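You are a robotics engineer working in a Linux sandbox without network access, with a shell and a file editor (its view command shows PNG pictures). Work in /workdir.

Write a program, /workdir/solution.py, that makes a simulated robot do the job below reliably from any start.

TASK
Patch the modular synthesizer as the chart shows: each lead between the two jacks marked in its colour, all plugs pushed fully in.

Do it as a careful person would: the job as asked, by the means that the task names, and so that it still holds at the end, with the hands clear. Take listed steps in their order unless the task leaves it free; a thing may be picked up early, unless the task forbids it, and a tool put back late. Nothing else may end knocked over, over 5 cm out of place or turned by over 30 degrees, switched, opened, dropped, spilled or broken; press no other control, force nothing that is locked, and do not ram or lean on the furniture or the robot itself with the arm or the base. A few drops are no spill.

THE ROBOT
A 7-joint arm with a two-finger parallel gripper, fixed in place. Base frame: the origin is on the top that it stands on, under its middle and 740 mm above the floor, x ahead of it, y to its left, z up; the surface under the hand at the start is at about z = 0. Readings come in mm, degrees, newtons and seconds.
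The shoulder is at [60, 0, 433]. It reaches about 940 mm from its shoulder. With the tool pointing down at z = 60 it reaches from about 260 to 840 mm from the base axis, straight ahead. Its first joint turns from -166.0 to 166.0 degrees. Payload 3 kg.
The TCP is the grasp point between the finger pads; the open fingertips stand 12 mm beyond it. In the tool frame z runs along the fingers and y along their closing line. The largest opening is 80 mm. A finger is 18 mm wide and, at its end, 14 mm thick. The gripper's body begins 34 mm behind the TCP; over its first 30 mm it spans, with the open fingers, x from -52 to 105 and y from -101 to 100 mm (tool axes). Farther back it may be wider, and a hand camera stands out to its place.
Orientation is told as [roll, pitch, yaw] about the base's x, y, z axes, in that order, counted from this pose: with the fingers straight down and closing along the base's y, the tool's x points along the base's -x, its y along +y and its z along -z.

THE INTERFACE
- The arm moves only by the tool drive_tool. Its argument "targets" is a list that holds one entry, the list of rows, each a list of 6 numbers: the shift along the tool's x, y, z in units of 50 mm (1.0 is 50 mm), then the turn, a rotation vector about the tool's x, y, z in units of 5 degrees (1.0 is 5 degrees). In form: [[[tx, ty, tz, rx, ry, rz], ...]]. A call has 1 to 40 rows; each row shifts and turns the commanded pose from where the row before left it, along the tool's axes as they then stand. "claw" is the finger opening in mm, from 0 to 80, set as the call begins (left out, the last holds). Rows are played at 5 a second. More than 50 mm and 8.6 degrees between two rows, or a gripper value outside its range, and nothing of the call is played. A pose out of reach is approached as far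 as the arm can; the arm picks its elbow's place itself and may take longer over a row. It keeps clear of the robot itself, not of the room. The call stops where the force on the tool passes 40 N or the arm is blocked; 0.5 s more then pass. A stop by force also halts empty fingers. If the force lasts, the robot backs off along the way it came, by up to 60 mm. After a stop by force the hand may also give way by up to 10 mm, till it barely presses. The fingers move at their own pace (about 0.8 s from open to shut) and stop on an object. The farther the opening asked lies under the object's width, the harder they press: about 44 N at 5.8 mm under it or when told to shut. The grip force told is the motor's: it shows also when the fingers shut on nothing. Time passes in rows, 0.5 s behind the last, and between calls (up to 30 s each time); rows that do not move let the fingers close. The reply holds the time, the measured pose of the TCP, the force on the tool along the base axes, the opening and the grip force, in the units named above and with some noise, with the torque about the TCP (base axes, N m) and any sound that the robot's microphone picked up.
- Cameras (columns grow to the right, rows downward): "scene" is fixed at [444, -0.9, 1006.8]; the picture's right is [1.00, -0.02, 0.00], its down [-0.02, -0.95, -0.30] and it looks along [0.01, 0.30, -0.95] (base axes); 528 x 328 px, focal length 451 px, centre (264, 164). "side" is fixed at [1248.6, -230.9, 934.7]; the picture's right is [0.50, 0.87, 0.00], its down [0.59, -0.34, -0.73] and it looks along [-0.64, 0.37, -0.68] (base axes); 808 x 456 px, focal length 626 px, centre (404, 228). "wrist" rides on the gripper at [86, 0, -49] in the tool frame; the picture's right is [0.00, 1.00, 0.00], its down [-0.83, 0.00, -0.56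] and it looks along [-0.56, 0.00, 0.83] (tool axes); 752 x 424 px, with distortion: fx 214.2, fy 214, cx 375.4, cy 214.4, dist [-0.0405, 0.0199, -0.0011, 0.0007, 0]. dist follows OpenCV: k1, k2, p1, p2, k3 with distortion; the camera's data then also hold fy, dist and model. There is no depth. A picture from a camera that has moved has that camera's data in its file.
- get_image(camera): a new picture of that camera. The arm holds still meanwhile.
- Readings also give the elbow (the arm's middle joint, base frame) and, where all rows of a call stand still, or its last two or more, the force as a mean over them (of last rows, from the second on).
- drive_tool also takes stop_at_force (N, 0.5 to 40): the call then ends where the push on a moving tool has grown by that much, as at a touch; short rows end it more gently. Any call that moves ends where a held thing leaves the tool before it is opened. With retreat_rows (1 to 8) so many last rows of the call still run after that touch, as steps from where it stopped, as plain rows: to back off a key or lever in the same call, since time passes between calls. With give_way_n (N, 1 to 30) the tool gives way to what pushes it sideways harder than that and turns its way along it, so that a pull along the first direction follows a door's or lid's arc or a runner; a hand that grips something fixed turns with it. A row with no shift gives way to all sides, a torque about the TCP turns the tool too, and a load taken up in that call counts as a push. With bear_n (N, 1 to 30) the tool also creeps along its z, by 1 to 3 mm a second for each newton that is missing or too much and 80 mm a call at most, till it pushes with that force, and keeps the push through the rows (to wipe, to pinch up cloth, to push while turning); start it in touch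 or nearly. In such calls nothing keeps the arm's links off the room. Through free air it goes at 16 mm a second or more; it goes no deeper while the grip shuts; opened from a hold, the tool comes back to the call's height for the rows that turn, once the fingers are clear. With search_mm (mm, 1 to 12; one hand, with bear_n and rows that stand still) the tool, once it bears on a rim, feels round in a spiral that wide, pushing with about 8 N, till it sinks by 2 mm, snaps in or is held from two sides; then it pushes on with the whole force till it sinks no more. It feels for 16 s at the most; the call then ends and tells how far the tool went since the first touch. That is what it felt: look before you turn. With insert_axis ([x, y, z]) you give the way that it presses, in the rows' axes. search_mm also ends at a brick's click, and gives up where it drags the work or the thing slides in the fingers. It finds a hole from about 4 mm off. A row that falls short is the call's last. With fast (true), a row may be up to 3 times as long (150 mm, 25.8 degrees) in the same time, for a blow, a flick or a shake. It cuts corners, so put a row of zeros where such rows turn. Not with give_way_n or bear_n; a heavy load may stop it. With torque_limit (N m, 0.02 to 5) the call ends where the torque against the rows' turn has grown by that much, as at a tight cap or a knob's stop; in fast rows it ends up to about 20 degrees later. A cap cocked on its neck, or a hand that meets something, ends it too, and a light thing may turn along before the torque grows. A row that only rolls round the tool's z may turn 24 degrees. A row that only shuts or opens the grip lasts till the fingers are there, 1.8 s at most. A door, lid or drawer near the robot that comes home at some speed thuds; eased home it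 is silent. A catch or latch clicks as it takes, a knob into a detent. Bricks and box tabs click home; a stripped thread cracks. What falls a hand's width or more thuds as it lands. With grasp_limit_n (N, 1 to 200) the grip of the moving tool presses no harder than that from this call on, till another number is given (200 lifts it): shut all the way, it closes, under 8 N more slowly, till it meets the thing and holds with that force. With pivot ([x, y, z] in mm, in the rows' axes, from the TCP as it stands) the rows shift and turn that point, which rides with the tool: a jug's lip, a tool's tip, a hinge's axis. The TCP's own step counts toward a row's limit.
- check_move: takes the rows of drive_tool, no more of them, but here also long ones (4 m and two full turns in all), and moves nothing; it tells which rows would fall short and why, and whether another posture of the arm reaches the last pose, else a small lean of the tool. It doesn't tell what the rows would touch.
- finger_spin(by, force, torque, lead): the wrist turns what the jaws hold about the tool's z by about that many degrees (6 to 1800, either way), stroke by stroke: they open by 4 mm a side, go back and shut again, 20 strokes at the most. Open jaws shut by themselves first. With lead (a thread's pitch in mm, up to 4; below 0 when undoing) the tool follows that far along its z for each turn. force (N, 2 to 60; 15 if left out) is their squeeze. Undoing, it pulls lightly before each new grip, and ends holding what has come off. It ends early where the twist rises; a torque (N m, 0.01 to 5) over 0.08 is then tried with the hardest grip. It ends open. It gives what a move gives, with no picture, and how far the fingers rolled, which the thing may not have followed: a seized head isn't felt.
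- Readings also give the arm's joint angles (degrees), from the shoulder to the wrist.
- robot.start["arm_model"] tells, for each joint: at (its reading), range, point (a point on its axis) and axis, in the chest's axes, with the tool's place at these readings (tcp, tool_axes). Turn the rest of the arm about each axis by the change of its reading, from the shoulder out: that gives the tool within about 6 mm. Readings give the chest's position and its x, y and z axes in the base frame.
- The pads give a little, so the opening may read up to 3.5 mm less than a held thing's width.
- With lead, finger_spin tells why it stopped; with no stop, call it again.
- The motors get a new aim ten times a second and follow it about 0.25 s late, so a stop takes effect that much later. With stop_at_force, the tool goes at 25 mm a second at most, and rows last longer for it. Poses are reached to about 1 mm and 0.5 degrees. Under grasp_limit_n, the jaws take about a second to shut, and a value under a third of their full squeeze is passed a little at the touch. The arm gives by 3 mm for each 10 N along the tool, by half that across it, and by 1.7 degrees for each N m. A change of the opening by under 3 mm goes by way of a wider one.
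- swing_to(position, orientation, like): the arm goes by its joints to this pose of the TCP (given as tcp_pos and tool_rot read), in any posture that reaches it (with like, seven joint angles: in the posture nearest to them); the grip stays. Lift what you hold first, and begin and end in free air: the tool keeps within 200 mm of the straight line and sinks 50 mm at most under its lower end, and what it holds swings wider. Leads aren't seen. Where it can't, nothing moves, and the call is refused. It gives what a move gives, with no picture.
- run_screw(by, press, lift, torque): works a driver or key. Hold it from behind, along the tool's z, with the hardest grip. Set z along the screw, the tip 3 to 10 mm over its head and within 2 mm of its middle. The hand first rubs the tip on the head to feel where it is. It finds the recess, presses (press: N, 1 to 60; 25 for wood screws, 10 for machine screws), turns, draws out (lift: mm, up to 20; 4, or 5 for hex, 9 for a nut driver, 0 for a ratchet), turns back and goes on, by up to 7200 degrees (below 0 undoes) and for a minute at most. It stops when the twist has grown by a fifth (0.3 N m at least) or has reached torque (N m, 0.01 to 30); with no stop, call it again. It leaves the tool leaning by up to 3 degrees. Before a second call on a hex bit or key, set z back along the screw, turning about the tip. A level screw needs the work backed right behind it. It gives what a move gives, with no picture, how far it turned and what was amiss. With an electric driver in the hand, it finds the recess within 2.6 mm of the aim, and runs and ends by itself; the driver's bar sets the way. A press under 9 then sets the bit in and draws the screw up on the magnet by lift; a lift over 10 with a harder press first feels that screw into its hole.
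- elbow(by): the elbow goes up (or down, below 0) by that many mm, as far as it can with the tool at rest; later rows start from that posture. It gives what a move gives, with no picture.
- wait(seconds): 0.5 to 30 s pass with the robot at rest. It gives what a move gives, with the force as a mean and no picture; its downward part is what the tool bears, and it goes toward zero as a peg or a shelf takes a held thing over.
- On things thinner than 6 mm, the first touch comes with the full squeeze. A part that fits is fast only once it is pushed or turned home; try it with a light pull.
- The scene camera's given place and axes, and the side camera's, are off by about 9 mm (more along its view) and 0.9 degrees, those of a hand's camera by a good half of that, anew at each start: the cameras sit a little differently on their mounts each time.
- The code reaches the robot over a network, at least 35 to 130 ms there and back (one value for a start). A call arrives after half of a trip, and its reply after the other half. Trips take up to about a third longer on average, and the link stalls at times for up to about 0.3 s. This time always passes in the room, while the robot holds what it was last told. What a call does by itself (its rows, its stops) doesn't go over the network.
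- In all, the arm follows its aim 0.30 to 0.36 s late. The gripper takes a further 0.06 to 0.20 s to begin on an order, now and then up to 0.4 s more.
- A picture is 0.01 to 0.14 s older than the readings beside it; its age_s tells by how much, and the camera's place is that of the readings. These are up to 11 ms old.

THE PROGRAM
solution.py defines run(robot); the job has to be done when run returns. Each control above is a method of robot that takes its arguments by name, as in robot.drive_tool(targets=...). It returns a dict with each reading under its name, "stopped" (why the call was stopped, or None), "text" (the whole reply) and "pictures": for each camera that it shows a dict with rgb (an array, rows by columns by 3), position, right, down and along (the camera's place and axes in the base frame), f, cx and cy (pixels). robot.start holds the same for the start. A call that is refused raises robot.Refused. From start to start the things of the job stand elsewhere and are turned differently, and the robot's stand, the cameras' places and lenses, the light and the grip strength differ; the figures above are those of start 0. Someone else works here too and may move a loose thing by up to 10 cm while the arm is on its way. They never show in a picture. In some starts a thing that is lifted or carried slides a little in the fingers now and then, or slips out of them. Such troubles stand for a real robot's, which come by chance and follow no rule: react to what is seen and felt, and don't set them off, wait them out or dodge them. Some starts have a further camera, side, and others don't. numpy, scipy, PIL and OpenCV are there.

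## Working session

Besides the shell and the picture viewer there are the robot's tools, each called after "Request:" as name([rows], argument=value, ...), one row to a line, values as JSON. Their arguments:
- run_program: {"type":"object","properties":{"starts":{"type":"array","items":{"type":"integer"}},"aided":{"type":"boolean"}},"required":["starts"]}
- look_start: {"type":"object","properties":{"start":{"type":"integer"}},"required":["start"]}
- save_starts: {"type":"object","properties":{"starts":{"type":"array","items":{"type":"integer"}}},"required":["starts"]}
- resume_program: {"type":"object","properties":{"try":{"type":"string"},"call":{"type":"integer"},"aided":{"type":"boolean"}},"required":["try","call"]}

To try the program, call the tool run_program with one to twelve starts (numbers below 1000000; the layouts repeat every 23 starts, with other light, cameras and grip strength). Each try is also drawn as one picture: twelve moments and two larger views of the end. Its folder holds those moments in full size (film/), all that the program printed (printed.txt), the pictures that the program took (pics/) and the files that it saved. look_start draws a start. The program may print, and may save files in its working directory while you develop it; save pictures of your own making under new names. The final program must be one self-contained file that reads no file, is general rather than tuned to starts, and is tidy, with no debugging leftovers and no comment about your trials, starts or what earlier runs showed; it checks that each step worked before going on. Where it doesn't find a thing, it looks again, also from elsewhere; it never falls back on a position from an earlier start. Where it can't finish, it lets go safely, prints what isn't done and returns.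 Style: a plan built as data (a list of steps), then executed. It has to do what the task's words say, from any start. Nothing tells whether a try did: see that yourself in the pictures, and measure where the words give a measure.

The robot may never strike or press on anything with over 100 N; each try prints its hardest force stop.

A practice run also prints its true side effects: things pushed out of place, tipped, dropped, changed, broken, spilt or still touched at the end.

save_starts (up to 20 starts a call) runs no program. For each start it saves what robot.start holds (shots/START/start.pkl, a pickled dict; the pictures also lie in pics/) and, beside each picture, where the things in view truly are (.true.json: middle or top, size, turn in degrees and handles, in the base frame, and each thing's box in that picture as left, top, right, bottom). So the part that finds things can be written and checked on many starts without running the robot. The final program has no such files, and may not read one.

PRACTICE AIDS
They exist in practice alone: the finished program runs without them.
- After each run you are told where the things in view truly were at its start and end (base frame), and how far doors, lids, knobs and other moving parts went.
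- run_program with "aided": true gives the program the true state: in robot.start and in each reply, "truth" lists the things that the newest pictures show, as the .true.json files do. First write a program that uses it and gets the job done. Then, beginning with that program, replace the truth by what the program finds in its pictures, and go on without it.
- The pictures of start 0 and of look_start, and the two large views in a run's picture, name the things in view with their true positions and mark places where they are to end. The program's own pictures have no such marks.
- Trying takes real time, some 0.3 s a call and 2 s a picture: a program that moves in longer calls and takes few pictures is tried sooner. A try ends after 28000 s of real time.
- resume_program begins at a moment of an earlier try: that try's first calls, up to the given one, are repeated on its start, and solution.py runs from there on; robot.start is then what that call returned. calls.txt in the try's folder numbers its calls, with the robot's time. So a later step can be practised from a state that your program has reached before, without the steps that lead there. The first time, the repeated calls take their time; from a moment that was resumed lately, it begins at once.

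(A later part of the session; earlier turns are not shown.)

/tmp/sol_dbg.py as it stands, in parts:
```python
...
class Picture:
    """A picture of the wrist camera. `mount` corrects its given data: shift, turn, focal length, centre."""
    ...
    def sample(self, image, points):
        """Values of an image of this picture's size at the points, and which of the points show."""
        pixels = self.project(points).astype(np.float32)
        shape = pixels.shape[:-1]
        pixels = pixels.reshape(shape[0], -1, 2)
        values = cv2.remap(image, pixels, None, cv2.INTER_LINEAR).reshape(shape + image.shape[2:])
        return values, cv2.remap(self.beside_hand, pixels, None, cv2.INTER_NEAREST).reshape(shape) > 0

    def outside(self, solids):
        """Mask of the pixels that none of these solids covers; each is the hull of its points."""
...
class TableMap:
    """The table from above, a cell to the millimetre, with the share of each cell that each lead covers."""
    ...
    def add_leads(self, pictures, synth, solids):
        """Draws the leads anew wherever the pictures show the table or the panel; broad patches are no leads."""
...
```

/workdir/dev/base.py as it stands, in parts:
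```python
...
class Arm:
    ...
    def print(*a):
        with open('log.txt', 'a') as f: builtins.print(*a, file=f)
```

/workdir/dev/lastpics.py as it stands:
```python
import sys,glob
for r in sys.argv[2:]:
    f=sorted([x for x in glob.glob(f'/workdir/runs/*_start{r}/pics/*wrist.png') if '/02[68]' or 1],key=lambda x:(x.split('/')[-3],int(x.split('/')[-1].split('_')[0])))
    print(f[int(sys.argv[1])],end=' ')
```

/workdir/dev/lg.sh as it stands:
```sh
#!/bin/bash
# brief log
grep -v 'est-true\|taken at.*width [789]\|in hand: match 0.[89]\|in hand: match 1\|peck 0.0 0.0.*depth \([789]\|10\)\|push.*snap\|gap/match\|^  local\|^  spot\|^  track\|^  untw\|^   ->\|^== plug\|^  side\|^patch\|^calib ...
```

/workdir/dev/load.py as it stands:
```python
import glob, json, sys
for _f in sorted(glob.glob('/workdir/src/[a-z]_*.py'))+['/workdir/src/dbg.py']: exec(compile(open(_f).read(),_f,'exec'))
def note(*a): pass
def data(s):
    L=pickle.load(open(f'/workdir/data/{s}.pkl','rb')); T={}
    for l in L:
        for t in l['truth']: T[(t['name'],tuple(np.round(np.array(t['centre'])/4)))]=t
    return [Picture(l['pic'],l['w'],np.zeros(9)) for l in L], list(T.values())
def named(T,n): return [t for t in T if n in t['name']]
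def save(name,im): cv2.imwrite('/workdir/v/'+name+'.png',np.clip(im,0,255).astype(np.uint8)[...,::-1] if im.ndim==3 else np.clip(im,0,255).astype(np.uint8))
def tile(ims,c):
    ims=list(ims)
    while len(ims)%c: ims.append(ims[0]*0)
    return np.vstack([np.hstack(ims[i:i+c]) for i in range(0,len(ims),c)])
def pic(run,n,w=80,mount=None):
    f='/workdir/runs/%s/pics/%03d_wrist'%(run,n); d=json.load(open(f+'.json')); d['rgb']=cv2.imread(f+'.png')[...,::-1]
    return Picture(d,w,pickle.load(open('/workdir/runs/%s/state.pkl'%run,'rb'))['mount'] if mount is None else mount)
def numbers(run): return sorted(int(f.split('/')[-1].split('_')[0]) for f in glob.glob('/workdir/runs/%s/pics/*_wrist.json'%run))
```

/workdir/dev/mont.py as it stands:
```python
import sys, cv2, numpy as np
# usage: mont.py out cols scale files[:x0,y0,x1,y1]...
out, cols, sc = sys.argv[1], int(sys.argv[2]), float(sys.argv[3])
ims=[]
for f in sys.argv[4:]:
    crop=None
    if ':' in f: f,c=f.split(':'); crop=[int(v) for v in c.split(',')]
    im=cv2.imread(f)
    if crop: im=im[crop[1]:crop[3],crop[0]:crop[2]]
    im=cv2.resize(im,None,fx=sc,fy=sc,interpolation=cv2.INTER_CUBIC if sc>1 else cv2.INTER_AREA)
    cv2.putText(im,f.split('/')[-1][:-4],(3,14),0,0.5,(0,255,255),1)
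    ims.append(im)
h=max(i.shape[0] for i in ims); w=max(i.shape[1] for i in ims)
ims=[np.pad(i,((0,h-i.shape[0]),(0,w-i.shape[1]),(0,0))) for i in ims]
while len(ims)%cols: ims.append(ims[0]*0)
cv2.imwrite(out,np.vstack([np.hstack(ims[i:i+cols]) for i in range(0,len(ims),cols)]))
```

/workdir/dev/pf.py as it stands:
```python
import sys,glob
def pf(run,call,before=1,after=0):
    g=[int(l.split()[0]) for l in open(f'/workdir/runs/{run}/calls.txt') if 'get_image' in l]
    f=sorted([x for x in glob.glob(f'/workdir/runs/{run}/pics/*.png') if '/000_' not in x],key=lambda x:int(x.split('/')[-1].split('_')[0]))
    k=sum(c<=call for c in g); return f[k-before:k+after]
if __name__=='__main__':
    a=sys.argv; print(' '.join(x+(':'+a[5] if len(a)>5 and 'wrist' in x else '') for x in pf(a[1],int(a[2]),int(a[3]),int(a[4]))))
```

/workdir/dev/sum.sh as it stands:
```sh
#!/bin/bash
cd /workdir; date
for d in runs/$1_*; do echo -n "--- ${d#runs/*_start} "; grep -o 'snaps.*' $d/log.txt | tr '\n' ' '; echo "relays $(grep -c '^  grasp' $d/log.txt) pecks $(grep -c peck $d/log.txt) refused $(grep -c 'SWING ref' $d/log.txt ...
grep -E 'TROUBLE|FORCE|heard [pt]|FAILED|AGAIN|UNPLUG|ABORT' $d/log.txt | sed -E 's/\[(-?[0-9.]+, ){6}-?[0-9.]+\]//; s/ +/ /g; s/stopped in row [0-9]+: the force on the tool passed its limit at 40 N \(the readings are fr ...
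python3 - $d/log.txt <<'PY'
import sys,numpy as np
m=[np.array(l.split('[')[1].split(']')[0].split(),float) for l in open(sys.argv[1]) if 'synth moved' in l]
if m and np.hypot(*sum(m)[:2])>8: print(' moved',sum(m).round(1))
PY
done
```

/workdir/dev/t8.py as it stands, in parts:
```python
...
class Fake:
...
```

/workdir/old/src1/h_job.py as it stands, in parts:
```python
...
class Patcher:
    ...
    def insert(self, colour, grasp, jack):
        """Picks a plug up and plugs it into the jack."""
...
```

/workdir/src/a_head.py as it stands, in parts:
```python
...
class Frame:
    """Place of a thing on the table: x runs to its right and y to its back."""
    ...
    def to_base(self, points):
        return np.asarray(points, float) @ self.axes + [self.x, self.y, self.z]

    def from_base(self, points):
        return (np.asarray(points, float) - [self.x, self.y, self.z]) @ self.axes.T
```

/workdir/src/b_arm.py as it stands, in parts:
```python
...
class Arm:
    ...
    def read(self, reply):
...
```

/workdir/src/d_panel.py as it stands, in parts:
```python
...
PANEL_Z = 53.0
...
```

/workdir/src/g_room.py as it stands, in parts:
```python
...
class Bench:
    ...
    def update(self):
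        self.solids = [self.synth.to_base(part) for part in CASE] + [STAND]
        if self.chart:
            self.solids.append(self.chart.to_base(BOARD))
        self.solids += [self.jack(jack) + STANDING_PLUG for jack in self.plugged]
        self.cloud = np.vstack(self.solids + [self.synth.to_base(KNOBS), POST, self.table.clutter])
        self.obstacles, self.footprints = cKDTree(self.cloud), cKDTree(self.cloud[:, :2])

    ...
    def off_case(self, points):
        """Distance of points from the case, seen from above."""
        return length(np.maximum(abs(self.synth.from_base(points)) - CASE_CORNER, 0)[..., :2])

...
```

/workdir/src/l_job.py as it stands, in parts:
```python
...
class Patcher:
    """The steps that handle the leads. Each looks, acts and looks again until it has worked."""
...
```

```bash
cd /workdir; dev/sum.sh 029; python3 dev/mont.py v/a.png 4 0.6 $(python3 dev/lastpics.py -2 62 63 64 59 72 70 76 69)
```

```text
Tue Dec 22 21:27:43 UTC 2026
--- 59 snaps 8 relays 4 pecks 20 refused 0 combs 0 rakes 0
 moved [ -7.  -11.1   7.1]
--- 62 snaps 8 relays 4 pecks 29 refused 0 combs 1 rakes 0
 TROUBLE the arm fell short of a pose t=62 call=46
 TROUBLE the fingers missed the lead t=89 call=64
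 TROUBLE the cord did not come out from under the case (stopped in row 16: the force on the tool changed by as much as was asked; the comman
 TROUBLE the arm fell short of a pose t=366 call=243
 TROUBLE the arm fell short of a pose t=448 call=302
 TROUBLE the arm fell short of a pose t=522 call=359
 TROUBLE the arm fell short of a pose t=600 call=416
 TROUBLE the arm fell short of a pose t=681 call=475
 TROUBLE the arm fell short of a pose t=759 call=534
 TROUBLE the arm fell short of a pose t=1227 call=835
--- 63 snaps 8 relays 8 pecks 10 refused 1 combs 0 rakes 0
 TROUBLE the fingers missed the lead t=360 call=199
 heard thud call 204
 TROUBLE the fingers missed the lead t=931 call=567
 moved [-1.1 -9.7 -3.7]
--- 64 snaps 7 relays 6 pecks 37 refused 0 combs 0 rakes 2
 TROUBLE the cord did not come out from under the case (stopped in row 12: the held thing left the tool) t=154 call=94
 TROUBLE the arm fell short of a pose t=616 call=340
 TROUBLE the arm fell short of a pose t=701 call=397
 TROUBLE the arm fell short of a pose t=784 call=456
 TROUBLE in let_go the arm fell short of a pose
 UNPLUG 1
 heard pop call 501
 TROUBLE the arm fell short of a pose t=998 call=594
 TROUBLE in let_go the arm fell short of a pose
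 heard thud call 605
 TROUBLE the arm fell short of a pose t=1072 call=647
 TROUBLE in let_go the arm fell short of a pose
 UNPLUG 1
 heard pop call 692
 TROUBLE the fingers missed the lead t=1247 call=754
FAILED plug the blue lead into jack 5 the fingers missed the lead
 TROUBLE the fingers missed the lead t=1815 call=1117
 TROUBLE the lead cannot be taken anywhere t=1848 call=1144
 TROUBLE the lead cannot be taken anywhere t=1907 call=1171
 TROUBLE the lead cannot be taken anywhere t=1967 call=1198
 TROUBLE the lead cannot be taken anywhere t=2026 call=1225
 TROUBLE the lead cannot be taken anywhere t=2086 call=1252
 TROUBLE the lead cannot be taken anywhere t=2145 call=1279
ABORTED
 moved [26.7  9.5 -9.9]
--- 69 snaps 6 snaps 7 relays 6 pecks 10 refused 1 combs 1 rakes 1
 FORCE STOP 100  af {'claw': 0}
 UNPLUG 1
 heard pop call 388
 heard pop call 391
 heard thud call 393
 TROUBLE the plug has shifted in the fingers t=671 call=413
 FORCE STOP 425  a {'stop_at_force': 2.5}
 TROUBLE the hand met something above the lead t=1042 call=669
 UNPLUG 0
 TROUBLE the hand cannot get at the jack t=1083 call=704
 TROUBLE the hand met something above the lead t=1128 call=738
 UNPLUG 0
 TROUBLE the hand cannot get at the jack t=1167 call=773
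 TROUBLE the hand met something above the lead t=1216 call=807
 TROUBLE the lead cannot be taken anywhere t=1301 call=869
 TROUBLE the lead cannot be taken anywhere t=1358 call=896
 TROUBLE the lead cannot be taken anywhere t=1414 call=923
FAILED plug the yellow lead into jack 3 the lead cannot be taken anywhere
 TROUBLE the lead cannot be taken anywhere t=1498 call=977
 TROUBLE the lead cannot be taken anywhere t=1554 call=1004
 TROUBLE the lead cannot be taken anywhere t=1610 call=1031
 TROUBLE the lead cannot be taken anywhere t=1666 call=1058
 TROUBLE the lead cannot be taken anywhere t=1722 call=1085
ABORTED
 moved [-20.8 -30.9 -15.4]
--- 70 snaps 8 relays 3 pecks 10 refused 0 combs 2 rakes 0
--- 72 snaps 8 relays 7 pecks 15 refused 0 combs 0 rakes 0
 TROUBLE there is no clear way to a pose t=229 call=120
 TROUBLE the arm fell short of a pose t=324 call=181
 TROUBLE the arm fell short of a pose t=595 call=348
--- 76 snaps 8 relays 4 pecks 10 refused 1 combs 1 rakes 0
```

View /workdir/v/a.png

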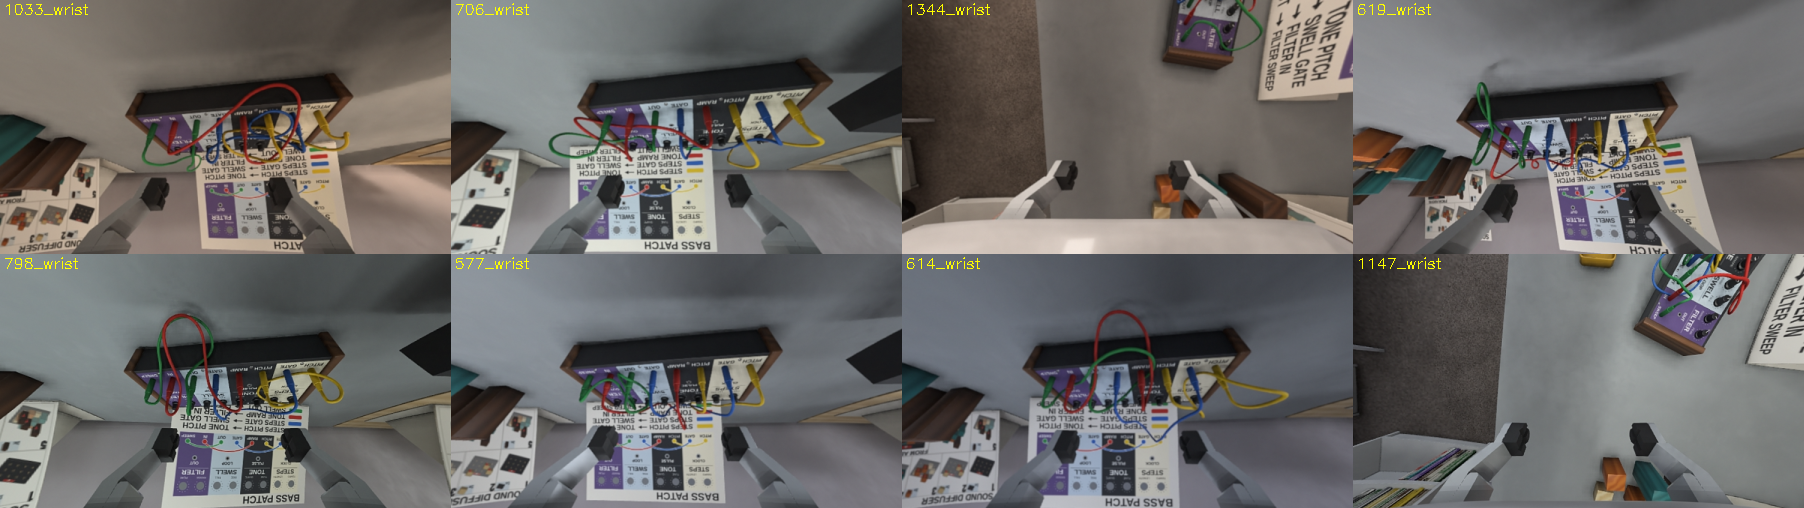

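```bash
cd /workdir; for r in 62 64 72; do echo "#### $r"; grep -B4 'TROUBLE the arm fell' runs/029_start$r/log.txt | cut -c1-170 | head -44; done; sed -n '236,244p' runs/029_start62/calls.txt | cut -c1-200
```

```text
#### 62
   -> [68.3, 49.6, -89.8, 155.0, 55.2, 67.4, -41.2] None 48.8
   -> [-10.9, 0.9, -20.5, 153.9, 0.9, 34.6, -0.9] None 52.0
   -> [-26.5, 7.1, -4.8, 147.7, 1.7, 25.4, -1.3] None 53.4
  grasp yellow plug [ -99. -148.    7.] turn 180 tilt 46 litter 6
  TROUBLE the arm fell short of a pose [-64.1, 36.0, -20.0, 154.5, 73.0, 53.3, -16.2] t=62 call=46
--
  side 0 clear 5.0 bend -2
  local [-0.1 -1.6 -0.7] 0.93
  in hand: match 0.92 tip moved [-0.7  0.3] 8.3
  draped
  TROUBLE the arm fell short of a pose [-163.7, -98.7, 113.7, 160.5, 144.5, 127.5, -136.6] t=366 call=243
--
  side 0 clear 5.3 bend -2
  local [-0.3 -1.8 -0.5] 0.92
  in hand: match 0.93 tip moved [-0.6 -0. ] 8.2
  draped
  TROUBLE the arm fell short of a pose [-163.7, -98.7, 113.3, 160.2, 144.3, 127.2, -136.4] t=448 call=302
--
  side 0 clear 5.3 bend -2
  local [-0.2 -1.5 -0.4] 0.95
  in hand: match 0.93 tip moved [-0.2  0.5] 8.3
  draped
  TROUBLE the arm fell short of a pose [-163.8, -98.7, 113.8, 160.4, 145.0, 127.8, -136.8] t=522 call=359
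--
  side 0 clear 4.8 bend -2
  local [-0.1 -1.7 -0.4] 0.93
  in hand: match 0.94 tip moved [-0.5  0.2] 8.4
  draped
  TROUBLE the arm fell short of a pose [-164.0, -98.7, 114.1, 160.2, 145.2, 127.6, -136.9] t=600 call=416
--
  side 0 clear 4.3 bend -2
  local [-0.3 -1.7 -0.8] 0.94
  in hand: match 0.92 tip moved [-0.4  0. ] 8.1
  draped
  TROUBLE the arm fell short of a pose [-163.8, -98.8, 113.6, 160.0, 144.6, 127.4, -136.7] t=681 call=475
--
  side 0 clear 7.1 bend -3
  local [-0.1 -1.5 -0.5] 0.91
  in hand: match 0.92 tip moved [-0.8  0.4] 8.6
  draped
  TROUBLE the arm fell short of a pose [-163.8, -98.5, 113.2, 160.3, 144.1, 127.1, -136.5] t=759 call=534
--
   -> [-5.4, 4.5, 33.4, 149.5, -3.9, 40.8, 2.6] None 1185.9
   -> [33.4, 7.2, -4.6, 148.2, 1.5, 24.7, -1.3] None 1187.9
#### 64
  side 0 clear 6.2 bend -8
  local [ 0.6 -1.7 -0.7] 0.95
  in hand: match 0.92 tip moved [1.7 0.5] 8.4
  draped
  TROUBLE the arm fell short of a pose [-163.6, -98.5, 122.4, 167.3, 158.8, 129.9, -130.7] t=616 call=340
--
  side 0 clear 6.9 bend -11
  local [ 0.5 -1.8 -0.7] 0.95
  in hand: match 0.82 tip moved [ 0.5 -0.3] 8.9
  draped
  TROUBLE the arm fell short of a pose [-164.6, 54.6, 54.6, 168.6, -5.0, -8.9, -105.1] t=701 call=397
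--
  side 0 clear 5.7 bend -11
  local [ 0.7 -1.6 -0.8] 0.88
  in hand: match 0.86 tip moved [1.6 0.9] 8.7
  draped
  TROUBLE the arm fell short of a pose [-164.7, 54.5, 53.8, 168.1, -8.0, -7.8, -102.8] t=784 call=456
--
  side 0 clear 3.0 bend -11
  local [ 0.3 -1.7 -0.7] 0.88
  in hand: match 0.87 tip moved [ 3.1 -0.8] 8.4
  draped
  TROUBLE the arm fell short of a pose [-163.5, 53.8, 44.0, 165.5, -44.0, -7.4, -75.1] t=998 call=594
--
  side 0 clear 5.4 bend -11
  local [ 0.5 -1.8 -0.9] 0.95
  in hand: match 0.83 tip moved [-0.3  1. ] 8.8
  draped
  TROUBLE the arm fell short of a pose [-164.8, 54.6, 51.2, 167.9, -16.5, -7.8, -97.1] t=1072 call=647
#### 72
  track [[359.0, -30.0], [278.0, -211.0], [120.0, -330.0]] cost 30
yellow open [0, 2] [([116, -331, 5], -103, 0), ([398, -54, 3], 142, 0)] t=289 call=158 map06
  taken at [ 0.1  0.6 -1.2] z 15.0 width 8.2
  spot [-115. -342.] 24 -45 305 cost 46
  TROUBLE the arm fell short of a pose [-36.9, -98.8, -48.5, 151.9, -55.5, 116.2, -70.8] t=324 call=181
--
  side 0 clear 5.3 bend 5
  local [-0.  -0.2 -0.2] 0.94
  in hand: match 0.93 tip moved [1.4 1.2] 8.0
  draped
  TROUBLE the arm fell short of a pose [-163.6, -98.7, 116.6, 165.4, 139.0, 137.9, -151.4] t=595 call=348
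236 358.6 s check_move
237 360.7 s drive_tool
238 360.7 s check_move
239 360.8 s check_move
240 362.9 s drive_tool
241 363.0 s check_move
242 365.3 s drive_tool
243 366.4 s drive_tool
244 366.4 s get_image
```

```bash
cd /workdir; dev/lg.sh 029_start69 170 | head -60
```

```text
green open [5,7] [([191,-269,5],5,0),([152,-272,5],5,-2)] t=46 c39 map01
 grasp green plug [ 188 -233 5.] turn 0 tilt 0
 taken at [-0.7 0.9 0.2] z 12.5 width 5.7
 pull at [157 -65 1.] from z 169,0 45 past 67
 synth moved [-20.8 -30.9 -15.4] 0.95
 forces 106:0 120:0 138:0 153:0 170:0 199:6/1.8 166:0 233:7/1.4 196:0 266:6/1.6 232:0 301:7/1.2 266:0 338:6/1.1 299:0 376:0 408:0 443:1 479:0
green open [5,7] [([35,-321,4],-52,0),([375,-190,4],44,0)] t=158 c88 map02
order [0,1,2,3,6,4,5,7]
yellow open [0,2] [([0,-266,4],14,0),([-39,-276,5],14,0)] t=164 c94 map03
 grasp yellow plug [ -9 -231 5.] turn 0 tilt 0
 FORCE STOP 100 stopped in row 1: the force on the tool passed its limit at 40 N (the readings are from af {'claw': 0}
 taken at [-0.3 -0.1 0.2] z 12.5 width 5.8
 pull at [-85 -77 0.] from z 159,0 45 past 0
 forces 106:0 118:0 132:0 146:0 158:0 189:0 228:0 262:1 299:0 334:0 368:0 404:0 439:0 478:0
yellow open [0,2] [([316,-1,4],147,0),([1,-206,4],-85,-4)] t=249 c136 map04
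 heard snap call 166
blue open [1,4] [([354,-115,3],5,0),([394,-112,3],6,0)] t=312 c174 map05
 heard snap call 209
yellow open [2] [([-14,-245,5],30,0)] t=381 c217 map06
 draped
 heard snap call 256
red open [3,6] [([-297,-129,4],3,0),([-257,-127,4],3,0)] t=442 c264 map07
 heard snap call 300
red open [6] [([-230,6,7],-76,-8)] t=506 c308 map08
 grasp red plug [-216 10 10.] turn 0 tilt 0
red open [6] [([-341,-48,4],-66,0)] t=545 c328 map09
 draped
 heard snap call 369
blue open [4] [([-88,-90,10],-11,0)] t=611 c377 map10
 UNPLUG 1
 taken at [-0.7 0.6 0.4] z 73.5 width 10.3
 heard pop call 388
 heard pop call 391
 heard thud call 393
 SWING refused [413.9 411.4 578.9] it found no way there; nothing moved
 in hand: match 0.33 tip moved [11.4 1.8] 8.4
 TROUBLE the plug has shifted in the fingers t=671 c413
 FORCE STOP 425 stopped in row 11: the force on the tool passed its limit at 40 N (the readings are from a {'stop_at_force': 2.5}
blue open [1,4] [([-13,-219,4],-74,0),([296,-51,4],120,0)] t=709 c436 map11
 heard snap call 474
green open [5,7] [([35,-320,4],-54,0),([374,-191,4],45,0)] t=784 c482 map12
 heard snap call 510
green open [7] [([52,-298,4],17,-4)] t=839 c518 map13
 draped
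 heard snap call 557
INSPECT {0: [1.2,1.3,1.4,1.2],1: [nan,nan,nan,nan],2: [nan,nan,nan,nan],3: [-0.3,-0.1,0.1,-0.4],4: [1.1,0.8,1.9,1.3],5: [0.6,0.8,0.7,0.3],6: [0.6,-0.4,0.0,0.6],7: [1.4,1.
order [1,2]
blue open [1] [([10,-197,7],-10,-3)] t=924 c592 map14
 draped
 peck 0.0 0.0 [-0.3 -0.2 0.8] depth 6.6 [ 2 -1.7 3.8]
 push depth 16.8 [ 0.4 -5.8 18 ] 
 comb ((26,0),(0,-9),(-20,0)) 1.6263549957638015
 heard snap call 642
 full survey
yellow open [2] [([-563,-234,5],7,-3)] t=1031 c665 map15
 grasp yellow cord [-556 -226 0.] turn 0 tilt 35
 TROUBLE the hand met something above the lead t=1042 c669
 full survey
yellow open [2] [([-36,-11,57],-70,0)] t=1071 c696 map16
 UNPLUG 0
```

```bash
cd /workdir; dev/lg.sh 029_start69 170 | sed -n '60,85p'; grep -h 'side\|^order' runs/029_start69/log.txt | tr '\n' ';'; python3 dev/mont.py v/a.png 3 1 runs/029_start69/map10.png runs/029_start69/map15.png runs/029_start69/map19.png; python3 dev/mont.py v/b.png 3 0.77 $(python3 dev/pf.py 029_start69 377 1 0) $(python3 dev/pf.py 029_start69 665 5 0); python3 dev/mont.py v/c.png 1 1 v/a.png v/b.png; grep -h '^order' runs/02[689]_*/log.txt | grep -E '(.*,){7}' | tr -d ' ,' | tr '\n' ' '
```

```text
 UNPLUG 0
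 TROUBLE the hand cannot get at the jack t=1083 c704
 full survey
yellow open [2] [([-566,-237,4],-2,-4)] t=1110 c731 map17
 grasp yellow cord [-557 -227 0.] turn 35 tilt 35
 TROUBLE the hand met something above the lead t=1128 c738
 full survey
yellow open [2] [([-35,-11,56],-70,0)] t=1157 c765 map18
 UNPLUG 0
 TROUBLE the hand cannot get at the jack t=1167 c773
 full survey
yellow open [2] [([-36,-11,57],-70,0)] t=1195 c800 map19
 RAKE [-574 -222 15.] 0 49 -12.09022777632174
 TROUBLE the hand met something above the lead t=1216 c807
 full survey
yellow open [2] [([-557,-240,5],8,0)] t=1245 c834 map20
 grasp yellow cord [-557 -201 0.] turn 0 tilt 35
 taken at [0.7 1.4 3.8] z 19.1 width 2.7
 full survey
yellow open [2] [([-33,-11,57],-72,0)] t=1301 c869 map21
 TROUBLE the lead cannot be taken anywhere t=1301 c869
 full survey
yellow open [2] [([-33,-11,57],-73,0)] t=1358 c896 map22
 TROUBLE the lead cannot be taken anywhere t=1358 c896
 full survey
yellow open [2] [([-33,-11,57],-73,0)] t=1414 c923 map23
order [0, 1, 2, 3, 6, 4, 5, 7];  side 28 clear 5.5 bend -23;  side 24 clear 6.3 bend -22;  side 20 clear 6.0 bend -20;  side 12 clear 3.6 bend -24;  side 0 clear 4.7 bend -22;  side 12 clear 0.6 bend -37;  side 20 clear -0.8 bend -27;  side 8 clear 4.9 bend -24;  side 4 clear 5.6 bend -21;  side 0 clear 4.6 bend -17;order [1, 2];  side 20 clear 3.4 bend -27;order [2];order[57021436] order[57021436] order[02571436] order[14570236] order[02145736] order[02571436] order[14365702] order[57143602] order[57021436] order[14570236] order[36014257] order[57360142] order[57023614] order[02365714] order[01425736] order[02361457] order[57021436] order[57014236] order[02571436] order[57023614] order[57012364] order[57021436] order[02573614] order[02145736] order[02361457] order[01425736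] order[57014236] order[01423657] order[01236457] order[57021436] order[02145736] order[57021436] 
```

View /workdir/v/c.png

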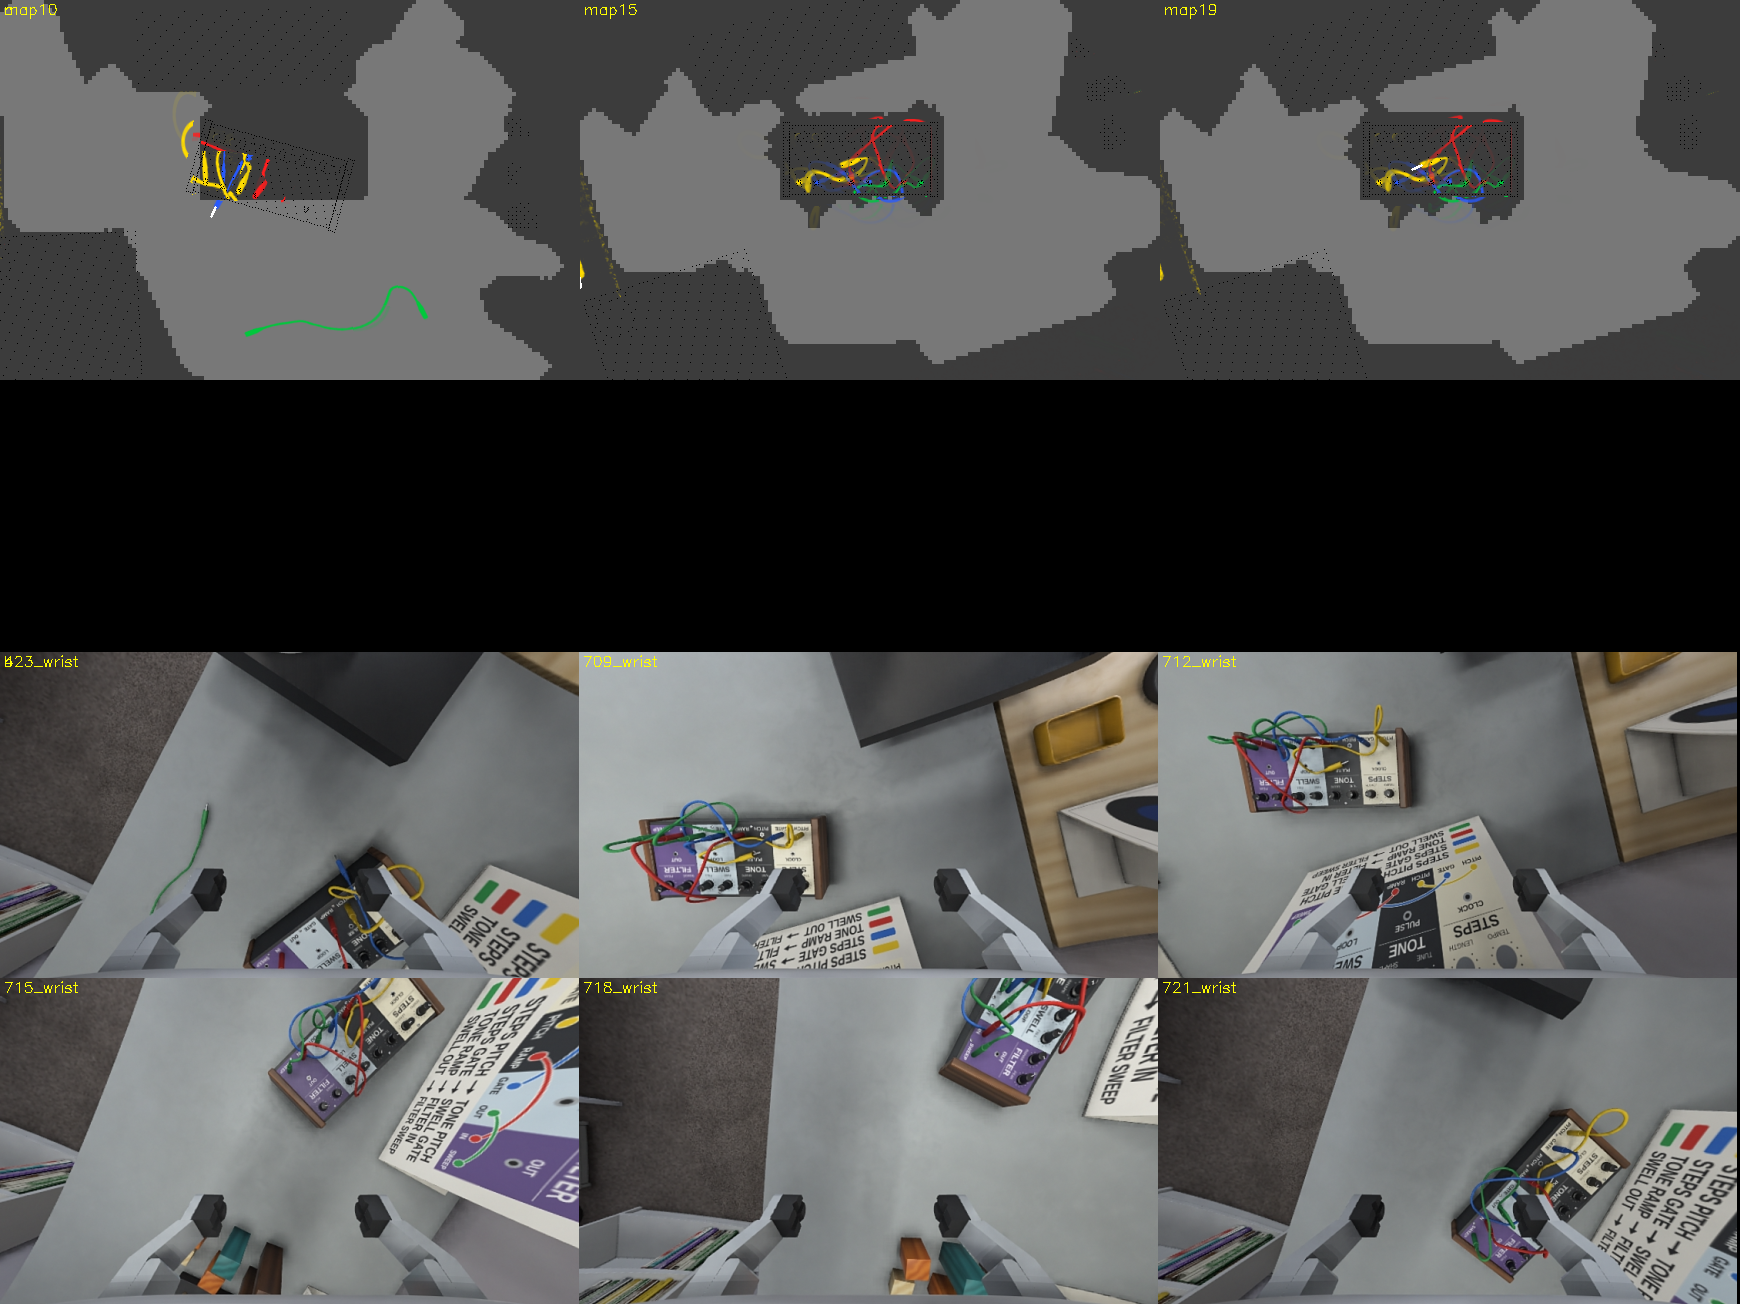

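```bash
cd /workdir; python3 - <<'E'
import glob,numpy as np
out=[]
for d in sorted(glob.glob('runs/02[4-9]_*')):
    m=[np.array(l.split('[')[1].split(']')[0].split(),float) for l in open(d+'/log.txt') if 'synth moved' in l]
    if m: s=sum(m); out.append((round(np.hypot(*s[:2])),round(s[2]),d[5:]))
print(len(glob.glob('runs/02[4-9]_*')),sorted(out)[::-1][:16])
E
grep -h 'taken at.* z [67][0-9]\.' runs/02*/log.txt | awk '{print $NF}' | sort -n | tr '\n' ' '; echo; cat src/e_plug.py; grep -c UNPLUG runs/02[1-9]*/log.txt | grep -v ':0'
```

```text
0.0 0.0 7.6 7.7 7.8 8.0 8.0 8.0 8.0 8.1 8.1 8.1 8.1 8.1 8.1 8.2 8.2 8.2 8.2 8.2 8.2 8.2 8.2 8.2 8.3 8.3 8.3 8.3 8.4 8.4 8.4 8.4 8.4 8.4 8.4 8.4 8.4 8.4 8.5 8.5 8.5 8.5 8.5 8.5 8.5 8.5 8.5 8.6 8.6 8.6 8.6 8.6 8.6 8.6 8.7 8.7 8.7 8.7 8.7 8.7 8.7 8.7 8.7 8.7 8.7 8.7 8.7 8.8 8.8 8.9 8.9 8.9 9.0 9.0 9.0 9.1 9.1 9.1 10.3 10.4 
# ---------------------------------------------------------------- plugs

TIP_LENGTH, BODY_LENGTH, BODY_RADIUS, CORD_RADIUS = 15.0, 25.0, 4.75, 2.0
PLUG_PARTS = np.array([[0, BODY_LENGTH, BODY_RADIUS], [10, 34, 3.2], [10, 60, CORD_RADIUS]])  # from, to, radius
CORD_LENGTH = 380.0


@dataclass(frozen=True, eq=False)
class Plug:
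    """A plug: its shoulder, where the coloured body ends and the metal begins, and the way it points."""
    shoulder: np.ndarray
    way: np.ndarray

    @property
    def heading(self):
        return heading_of(self.way)

    @property
    def pitch(self):
        return float(np.degrees(np.arcsin(self.way[2])))

    def behind(self, distance):
        return self.shoulder - np.multiply.outer(distance, self.way)

    def settled(self):
        """A lying plug as the fingers will find it: flat if it seems nearly so, else pressed half way down."""
        pitch = np.radians(0 if -3.5 < self.pitch < 7 else 0.55 * self.pitch)
        way = np.cos(pitch) * toward(self.heading) + np.sin(pitch) * UP
        return Plug(self.behind(8) + 8 * way, way)

    def in_tool(self, pose):
        return Plug((self.shoulder - pose.at) @ pose.axes, self.way @ pose.axes)

    def in_base(self, pose):
        return Plug(pose.to_base(self.shoulder), pose.axes @ self.way)

    def passing(self, eye, rays):
        """Where rays pass the axis: how far behind the shoulder, how near, at what sine and cosine."""
        to_eye, cos = eye - self.shoulder, rays @ self.way
        sin = np.sqrt(np.maximum(1 - cos ** 2, 1e-4))
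        behind = (cos * (rays @ to_eye) - to_eye @ self.way) / sin ** 2
        return behind, abs(rays @ np.cross(self.way, to_eye)) / sin, sin, abs(cos)

    def depth_in_outline(self, eye, rays):
        """How far inside the outline of the coloured parts each ray runs (below 0: outside)."""
        behind, near, sin, cos = self.passing(eye, rays)
        front, back, radius = PLUG_PARTS.T[..., None]
        ends = np.minimum(behind - front, back - behind) * sin + np.sqrt(np.maximum(radius ** 2 - near ** 2, 0)) * cos
        return np.minimum(radius - near, ends).max(0)


def fit_plug(pictures, colour, guess, shifts, turns):
    """Fits a plug's outline to the pictures.

    `shifts` and `turns` are the vectors by which it may well differ from the guess; four times that is the most.
    Returns the plug and how well it matches, from 0 to 1.
    """
    shifts, turns = np.reshape(shifts, (-1, 3)), np.reshape(turns, (-1, 3))

    def varied(values):
        values = 4 * np.tanh(values / 4)
        way = Rotation.from_rotvec(values[len(shifts):-2] @ turns, degrees=True).apply(guess.way)
        return Plug(guess.behind(15) + values[:len(shifts)] @ shifts + 15 * way, way)

    def patch(picture, plug, margin):
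        outline = corners_of(np.tile([-1, 1], 3) * (BODY_RADIUS + margin))
        box = picture.outside([np.vstack([plug.behind(end) + outline for end in (0, 35)])])
        rows, columns = np.nonzero(picture.beside_hand > box)
        rays = picture.rays(np.column_stack([columns, rows]).astype(float))
        cover = picture.cover[rows, columns]
        keep = ((plug.depth_in_outline(picture.eye, rays) > -margin) & (plug.passing(picture.eye, rays)[0] < 36)
                & (cover.sum(1) - cover[:, colour] < 0.4) & (picture.rgb[rows, columns].max(1) > DARK))
        return picture, rays[keep], cover[keep, colour]

    def drawn(values):
        plug = varied(values)
        depths = [plug.depth_in_outline(picture.eye, rays) * picture.focal[0] / length(picture.eye - guess.shoulder)
                  for picture, rays, _ in patches]
        return 0.5 + 0.5 * np.tanh((np.concatenate(depths) + 0.3 * values[-2]) / blur / np.exp(0.3 * values[-1]))

    values = np.zeros(len(shifts) + len(turns) + 2)
    for margin, blur in ((7, 2.0), (3, 1.0)):
        patches = [patch(picture, varied(values), margin) for picture in pictures]
        seen = np.concatenate([cover for _, _, cover in patches])
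        if len(seen) < 30:
            return guess, 0.0
        values = least_squares(lambda v: np.r_[(drawn(v) - seen) * 3, v * 0.7], values, loss="soft_l1",
                               max_nfev=30).x
    model = drawn(values)
    return varied(values), np.minimum(model, seen).sum() / max(np.maximum(model, seen).sum(), 10)


runs/021_start16/log.txt:1
runs/022_start31/log.txt:2
runs/026_start57/log.txt:1
runs/028_start59/log.txt:1
runs/028_start66/log.txt:2
runs/029_start64/log.txt:2
runs/029_start69/log.txt:3Traceback (most recent call last):
  File "<stdin>", line 4, in <module>
FileNotFoundError: [Errno 2] No such file or directory: 'runs/027_start57/log.txt'
```

```bash
cd /workdir; cat > dev/moved.py <<'E'
import glob,numpy as np,sys
out=[]; L=sorted(glob.glob('runs/%s_*/log.txt'%sys.argv[1]))
for d in L:
    m=[np.array(l.split('[')[1].split(']')[0].split(),float) for l in open(d) if 'synth moved' in l]
    if m: s=sum(m); out.append('%d/%d:%s'%(round(np.hypot(*s[:2])),round(s[2]),d[5:-8].replace('start','')))
print(len(L),*sorted(out,key=lambda s:-int(s.split('/')[0]))[:16])
E
python3 dev/moved.py '02[4-9]'; for r in 026_start57 028_start59 028_start66 029_start64 022_start31; do grep -B1 UNPLUG runs/$r/log.txt | grep open | sed "s/^/$r /"; done; grep 'blue open' runs/029_start64/log.txt | tail -9
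```

```text
46 49/20:024_13 49/20:026_49 37/-15:029_69 28/12:028_66 28/-10:029_64 25/-12:028_63 20/7:026_54 20/8:028_62 17/7:025_36 16/7:024_18 15/-8:025_11 15/-7:026_57 14/6:025_18 14/6:025_29 14/6:026_52 13/5:026_46
028_start59 red open [6] [([74, -61, 8], 166, -7)] t=411 call=234 map06
028_start66 yellow open [2] [([30, -148, 7], -3, 0)] t=637 call=358 map12
029_start64 blue open [4] [] t=829 call=489 map12
029_start64 blue open [4] [([49, -35, 57], -160, 0)] t=1114 call=680 map15
022_start31 yellow open [2] [([-60, -113, 5], 82, -12)] t=341 call=199 map08
blue open [4] [([49, -35, 57], -160, 0)] t=1114 call=680 map15
blue open [4] [([54, -82, 5], -147, 0)] t=1232 call=748 map16
blue open [4] [([68, -84, 7], 149, 0)] t=1733 call=1068 map24
blue open [4] [] t=1848 call=1144 map25
blue open [4] [] t=1907 call=1171 map26
blue open [4] [] t=1967 call=1198 map27
blue open [4] [] t=2026 call=1225 map28
blue open [4] [] t=2086 call=1252 map29
blue open [4] [] t=2145 call=1279 map30
```

```bash
cd /workdir; cat dev/t8.py | head -40; grep -l "pf" dev/*.py; python3 dev/mont.py v/a.png 4 0.62 $(python3 dev/pf.py 029_start64 489 5 0 | cut -d' ' -f1,5) $(python3 dev/pf.py 029_start64 1144 5 0| cut -d' ' -f1,5) $(python3 dev/pf.py 028_start63 398 5 0| cut -d' ' -f1,5)  $(python3 dev/pf.py 028_start66 358 1 0) $(python3 dev/pf.py 028_start59 234 1 0)
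```

```text
exec(open('/workdir/dev/load.py').read())
note=print
cal=pickle.load(open('/workdir/data/cal.pkl','rb'))
class Fake:
    class Refused(Exception): pass
    start=pickle.load(open('/workdir/shots/0/start.pkl','rb'))
    def check_move(s,**k): return {}
def setup(s):
    P,T=data(s); c=cal[s][0]; pt=Patcher(Fake()); b=pt.bench; b.synth=c if hasattr(c,'x') else Frame(*c)
    for p in P: p.correct(cal[s][1])
    b.table=TableMap(b.synth); t=named(T,'patch chart')[0]; b.chart=Frame(t['centre'][0],t['centre'][1],t.get('turn',t.get('yaw',b.synth.yaw))); b.update()
    b.patch={0:[0,2],1:[1,4],2:[3,6],3:[5,7]}; pt.eyes.pictures=P[-9:]
    b.table.add_leads(P[-9:],b.synth,b.solids); b.table.add_clutter(P[-9:],b.solids); b.update()
    return pt
if __name__=='__main__':
  for s in (0,3,20):
    pt=setup(s); b=pt.bench; t=time.time()
    print(s,[x.name for x in pt.plan_freeing()]); pt.plan_plugging(); print('%.1f'%(time.time()-t))
    b.track_for(0); b.spot_before(0,0,320); b.spot_before(3,5,290); print('%.1f'%(time.time()-t))
    for c in range(4): print([(bool(pt.hand.leaning_grasp(p)),bool(pt.can_stay(c,p,b.patch[c][0]))) for p in pt.eyes.loose_plugs(c)],end=' ')
    print()
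  g=fingertips_at(np.array([400,0,4.75]),0,-90,44); print(Plug(np.array([400,-20.5,4.75]),toward(-90)).in_tool(g),WELL_HELD)
dev/pf.py
```

View /workdir/v/a.png

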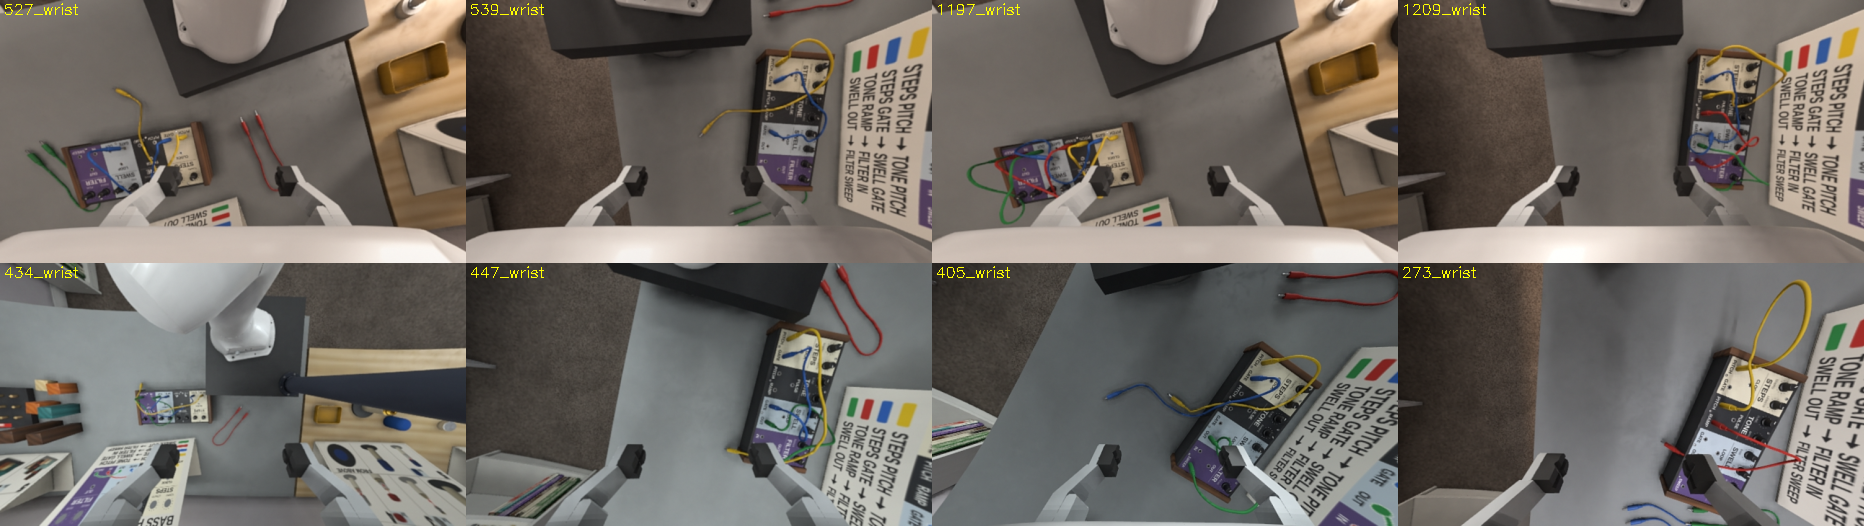

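```bash
cd /workdir; cat dev/load.py; cat > dev/t20.py <<'E'
exec(open('/workdir/dev/t8.py').read().split("if __name__")[0])
sys.path.insert(0,'/workdir/dev'); from pf import pf
import json
from PIL import Image
def pic(f,mount):
    j=json.load(open(f[:-4]+'.json')); j=j.get('camera',j); j['rgb']=np.array(Image.open(f).convert('RGB')); return Picture(j,80,mount)
def from_run(run,call,n,plugged):
    s=pickle.load(open(f'/workdir/runs/{run}/state.pkl','rb')); pt=Patcher(Fake()); b=pt.bench; b.synth=Frame(*s['synth']); b.table=TableMap(b.synth)
    b.patch={0:[0,2],1:[1,4],2:[3,6],3:[5,7]}; b.plugged=set(plugged); b.update()
    pt.eyes.pictures=P=[pic(f,s['mount']) for f in pf(run,call,n) if 'wrist' in f]; pt.eyes.look_down=lambda *a:True
    b.table.add_leads(P,b.synth,b.solids); return pt
CASES=[('029_start64',489,5,[0,1],1),('029_start64',1144,5,[0,1,2,3,5,6,7],1),('028_start63',398,5,[0,1,4,5,7],0),('029_start69',665,5,[0,1,3,4,5,6,7],0)]
def show(b,pts,marks=()):
    im=np.full((380+170,600,3),90,np.uint8); C=[(0,220,255),(255,90,40),(30,30,255),(60,200,0),(0,0,0),(255,255,255)]
    for c,p in [(4,b.cloud[::5])]+list(enumerate(pts))+[(5,np.reshape(marks,(-1,3)))]:
        for x,y,z in b.synth.from_base(p).astype(int):
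            if abs(x)<299 and -209<y<169: cv2.circle(im,(x+300,170-y),int(c!=4)+(c==5),C[c],-1); cv2.circle(im,(x+300,545-z),int(c!=4)+(c==5),C[c],-1)
    return im
E
cat > dev/t21.py <<'E'
exec(open('/workdir/dev/t20.py').read())
def carve(b,P):
    voxels=b.synth.to_base(np.moveaxis(np.mgrid[-290:291:3,-210:160:3,2:160:3],0,-1))
    hits,misses=np.zeros((2,)+voxels.shape[:3]+(4,),np.int8)
    for p in P:
        v,shows=p.sample(np.dstack([cv2.dilate(p.cover,np.ones((2,2))),p.outside(b.solids)]),voxels)
        hit=(v[...,:4]>0.3)&shows[...,None]; hits+=hit
        misses+=~hit&(shows&((voxels[...,2]>PANEL_Z)|(v[...,4]>0.9)))[...,None]
    ok=(hits-misses>=3)&((b.off_case(voxels)>0)|(voxels[...,2]>PANEL_Z))[...,None]
    return [voxels[ok[...,c]] for c in range(4)]
ims=[]
for run,call,n,pl,c in CASES:
    pt=from_run(run,call,n,pl); t=time.time(); pts=carve(pt.bench,pt.eyes.pictures); print([len(p) for p in pts],time.time()-t); ims.append(show(pt.bench,pts))
cv2.imwrite('v/a.png',np.vstack([np.hstack(ims[:2]),np.hstack(ims[2:])]))
E
python3 dev/t21.py
```

```text
import glob, json, sys
for _f in sorted(glob.glob('/workdir/src/[a-z]_*.py'))+['/workdir/src/dbg.py']: exec(compile(open(_f).read(),_f,'exec'))
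def note(*a): pass
def data(s):
    L=pickle.load(open(f'/workdir/data/{s}.pkl','rb')); T={}
    for l in L:
        for t in l['truth']: T[(t['name'],tuple(np.round(np.array(t['centre'])/4)))]=t
    return [Picture(l['pic'],l['w'],np.zeros(9)) for l in L], list(T.values())
def named(T,n): return [t for t in T if n in t['name']]
def save(name,im): cv2.imwrite('/workdir/v/'+name+'.png',np.clip(im,0,255).astype(np.uint8)[...,::-1] if im.ndim==3 else np.clip(im,0,255).astype(np.uint8))
def tile(ims,c):
    ims=list(ims)
    while len(ims)%c: ims.append(ims[0]*0)
    return np.vstack([np.hstack(ims[i:i+c]) for i in range(0,len(ims),c)])
def pic(run,n,w=80,mount=None):
    f='/workdir/runs/%s/pics/%03d_wrist'%(run,n); d=json.load(open(f+'.json')); d['rgb']=cv2.imread(f+'.png')[...,::-1]
    return Picture(d,w,pickle.load(open('/workdir/runs/%s/state.pkl'%run,'rb'))['mount'] if mount is None else mount)
def numbers(run): return sorted(int(f.split('/')[-1].split('_')[0]) for f in glob.glob('/workdir/runs/%s/pics/*_wrist.json'%run))
[1836, 855, 663, 943] 0.6225059032440186
[1157, 579, 805, 644] 0.5869557857513428
[956, 565, 881, 250] 0.5718162059783936
[1110, 1150, 1094, 1217] 0.5961737632751465
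```

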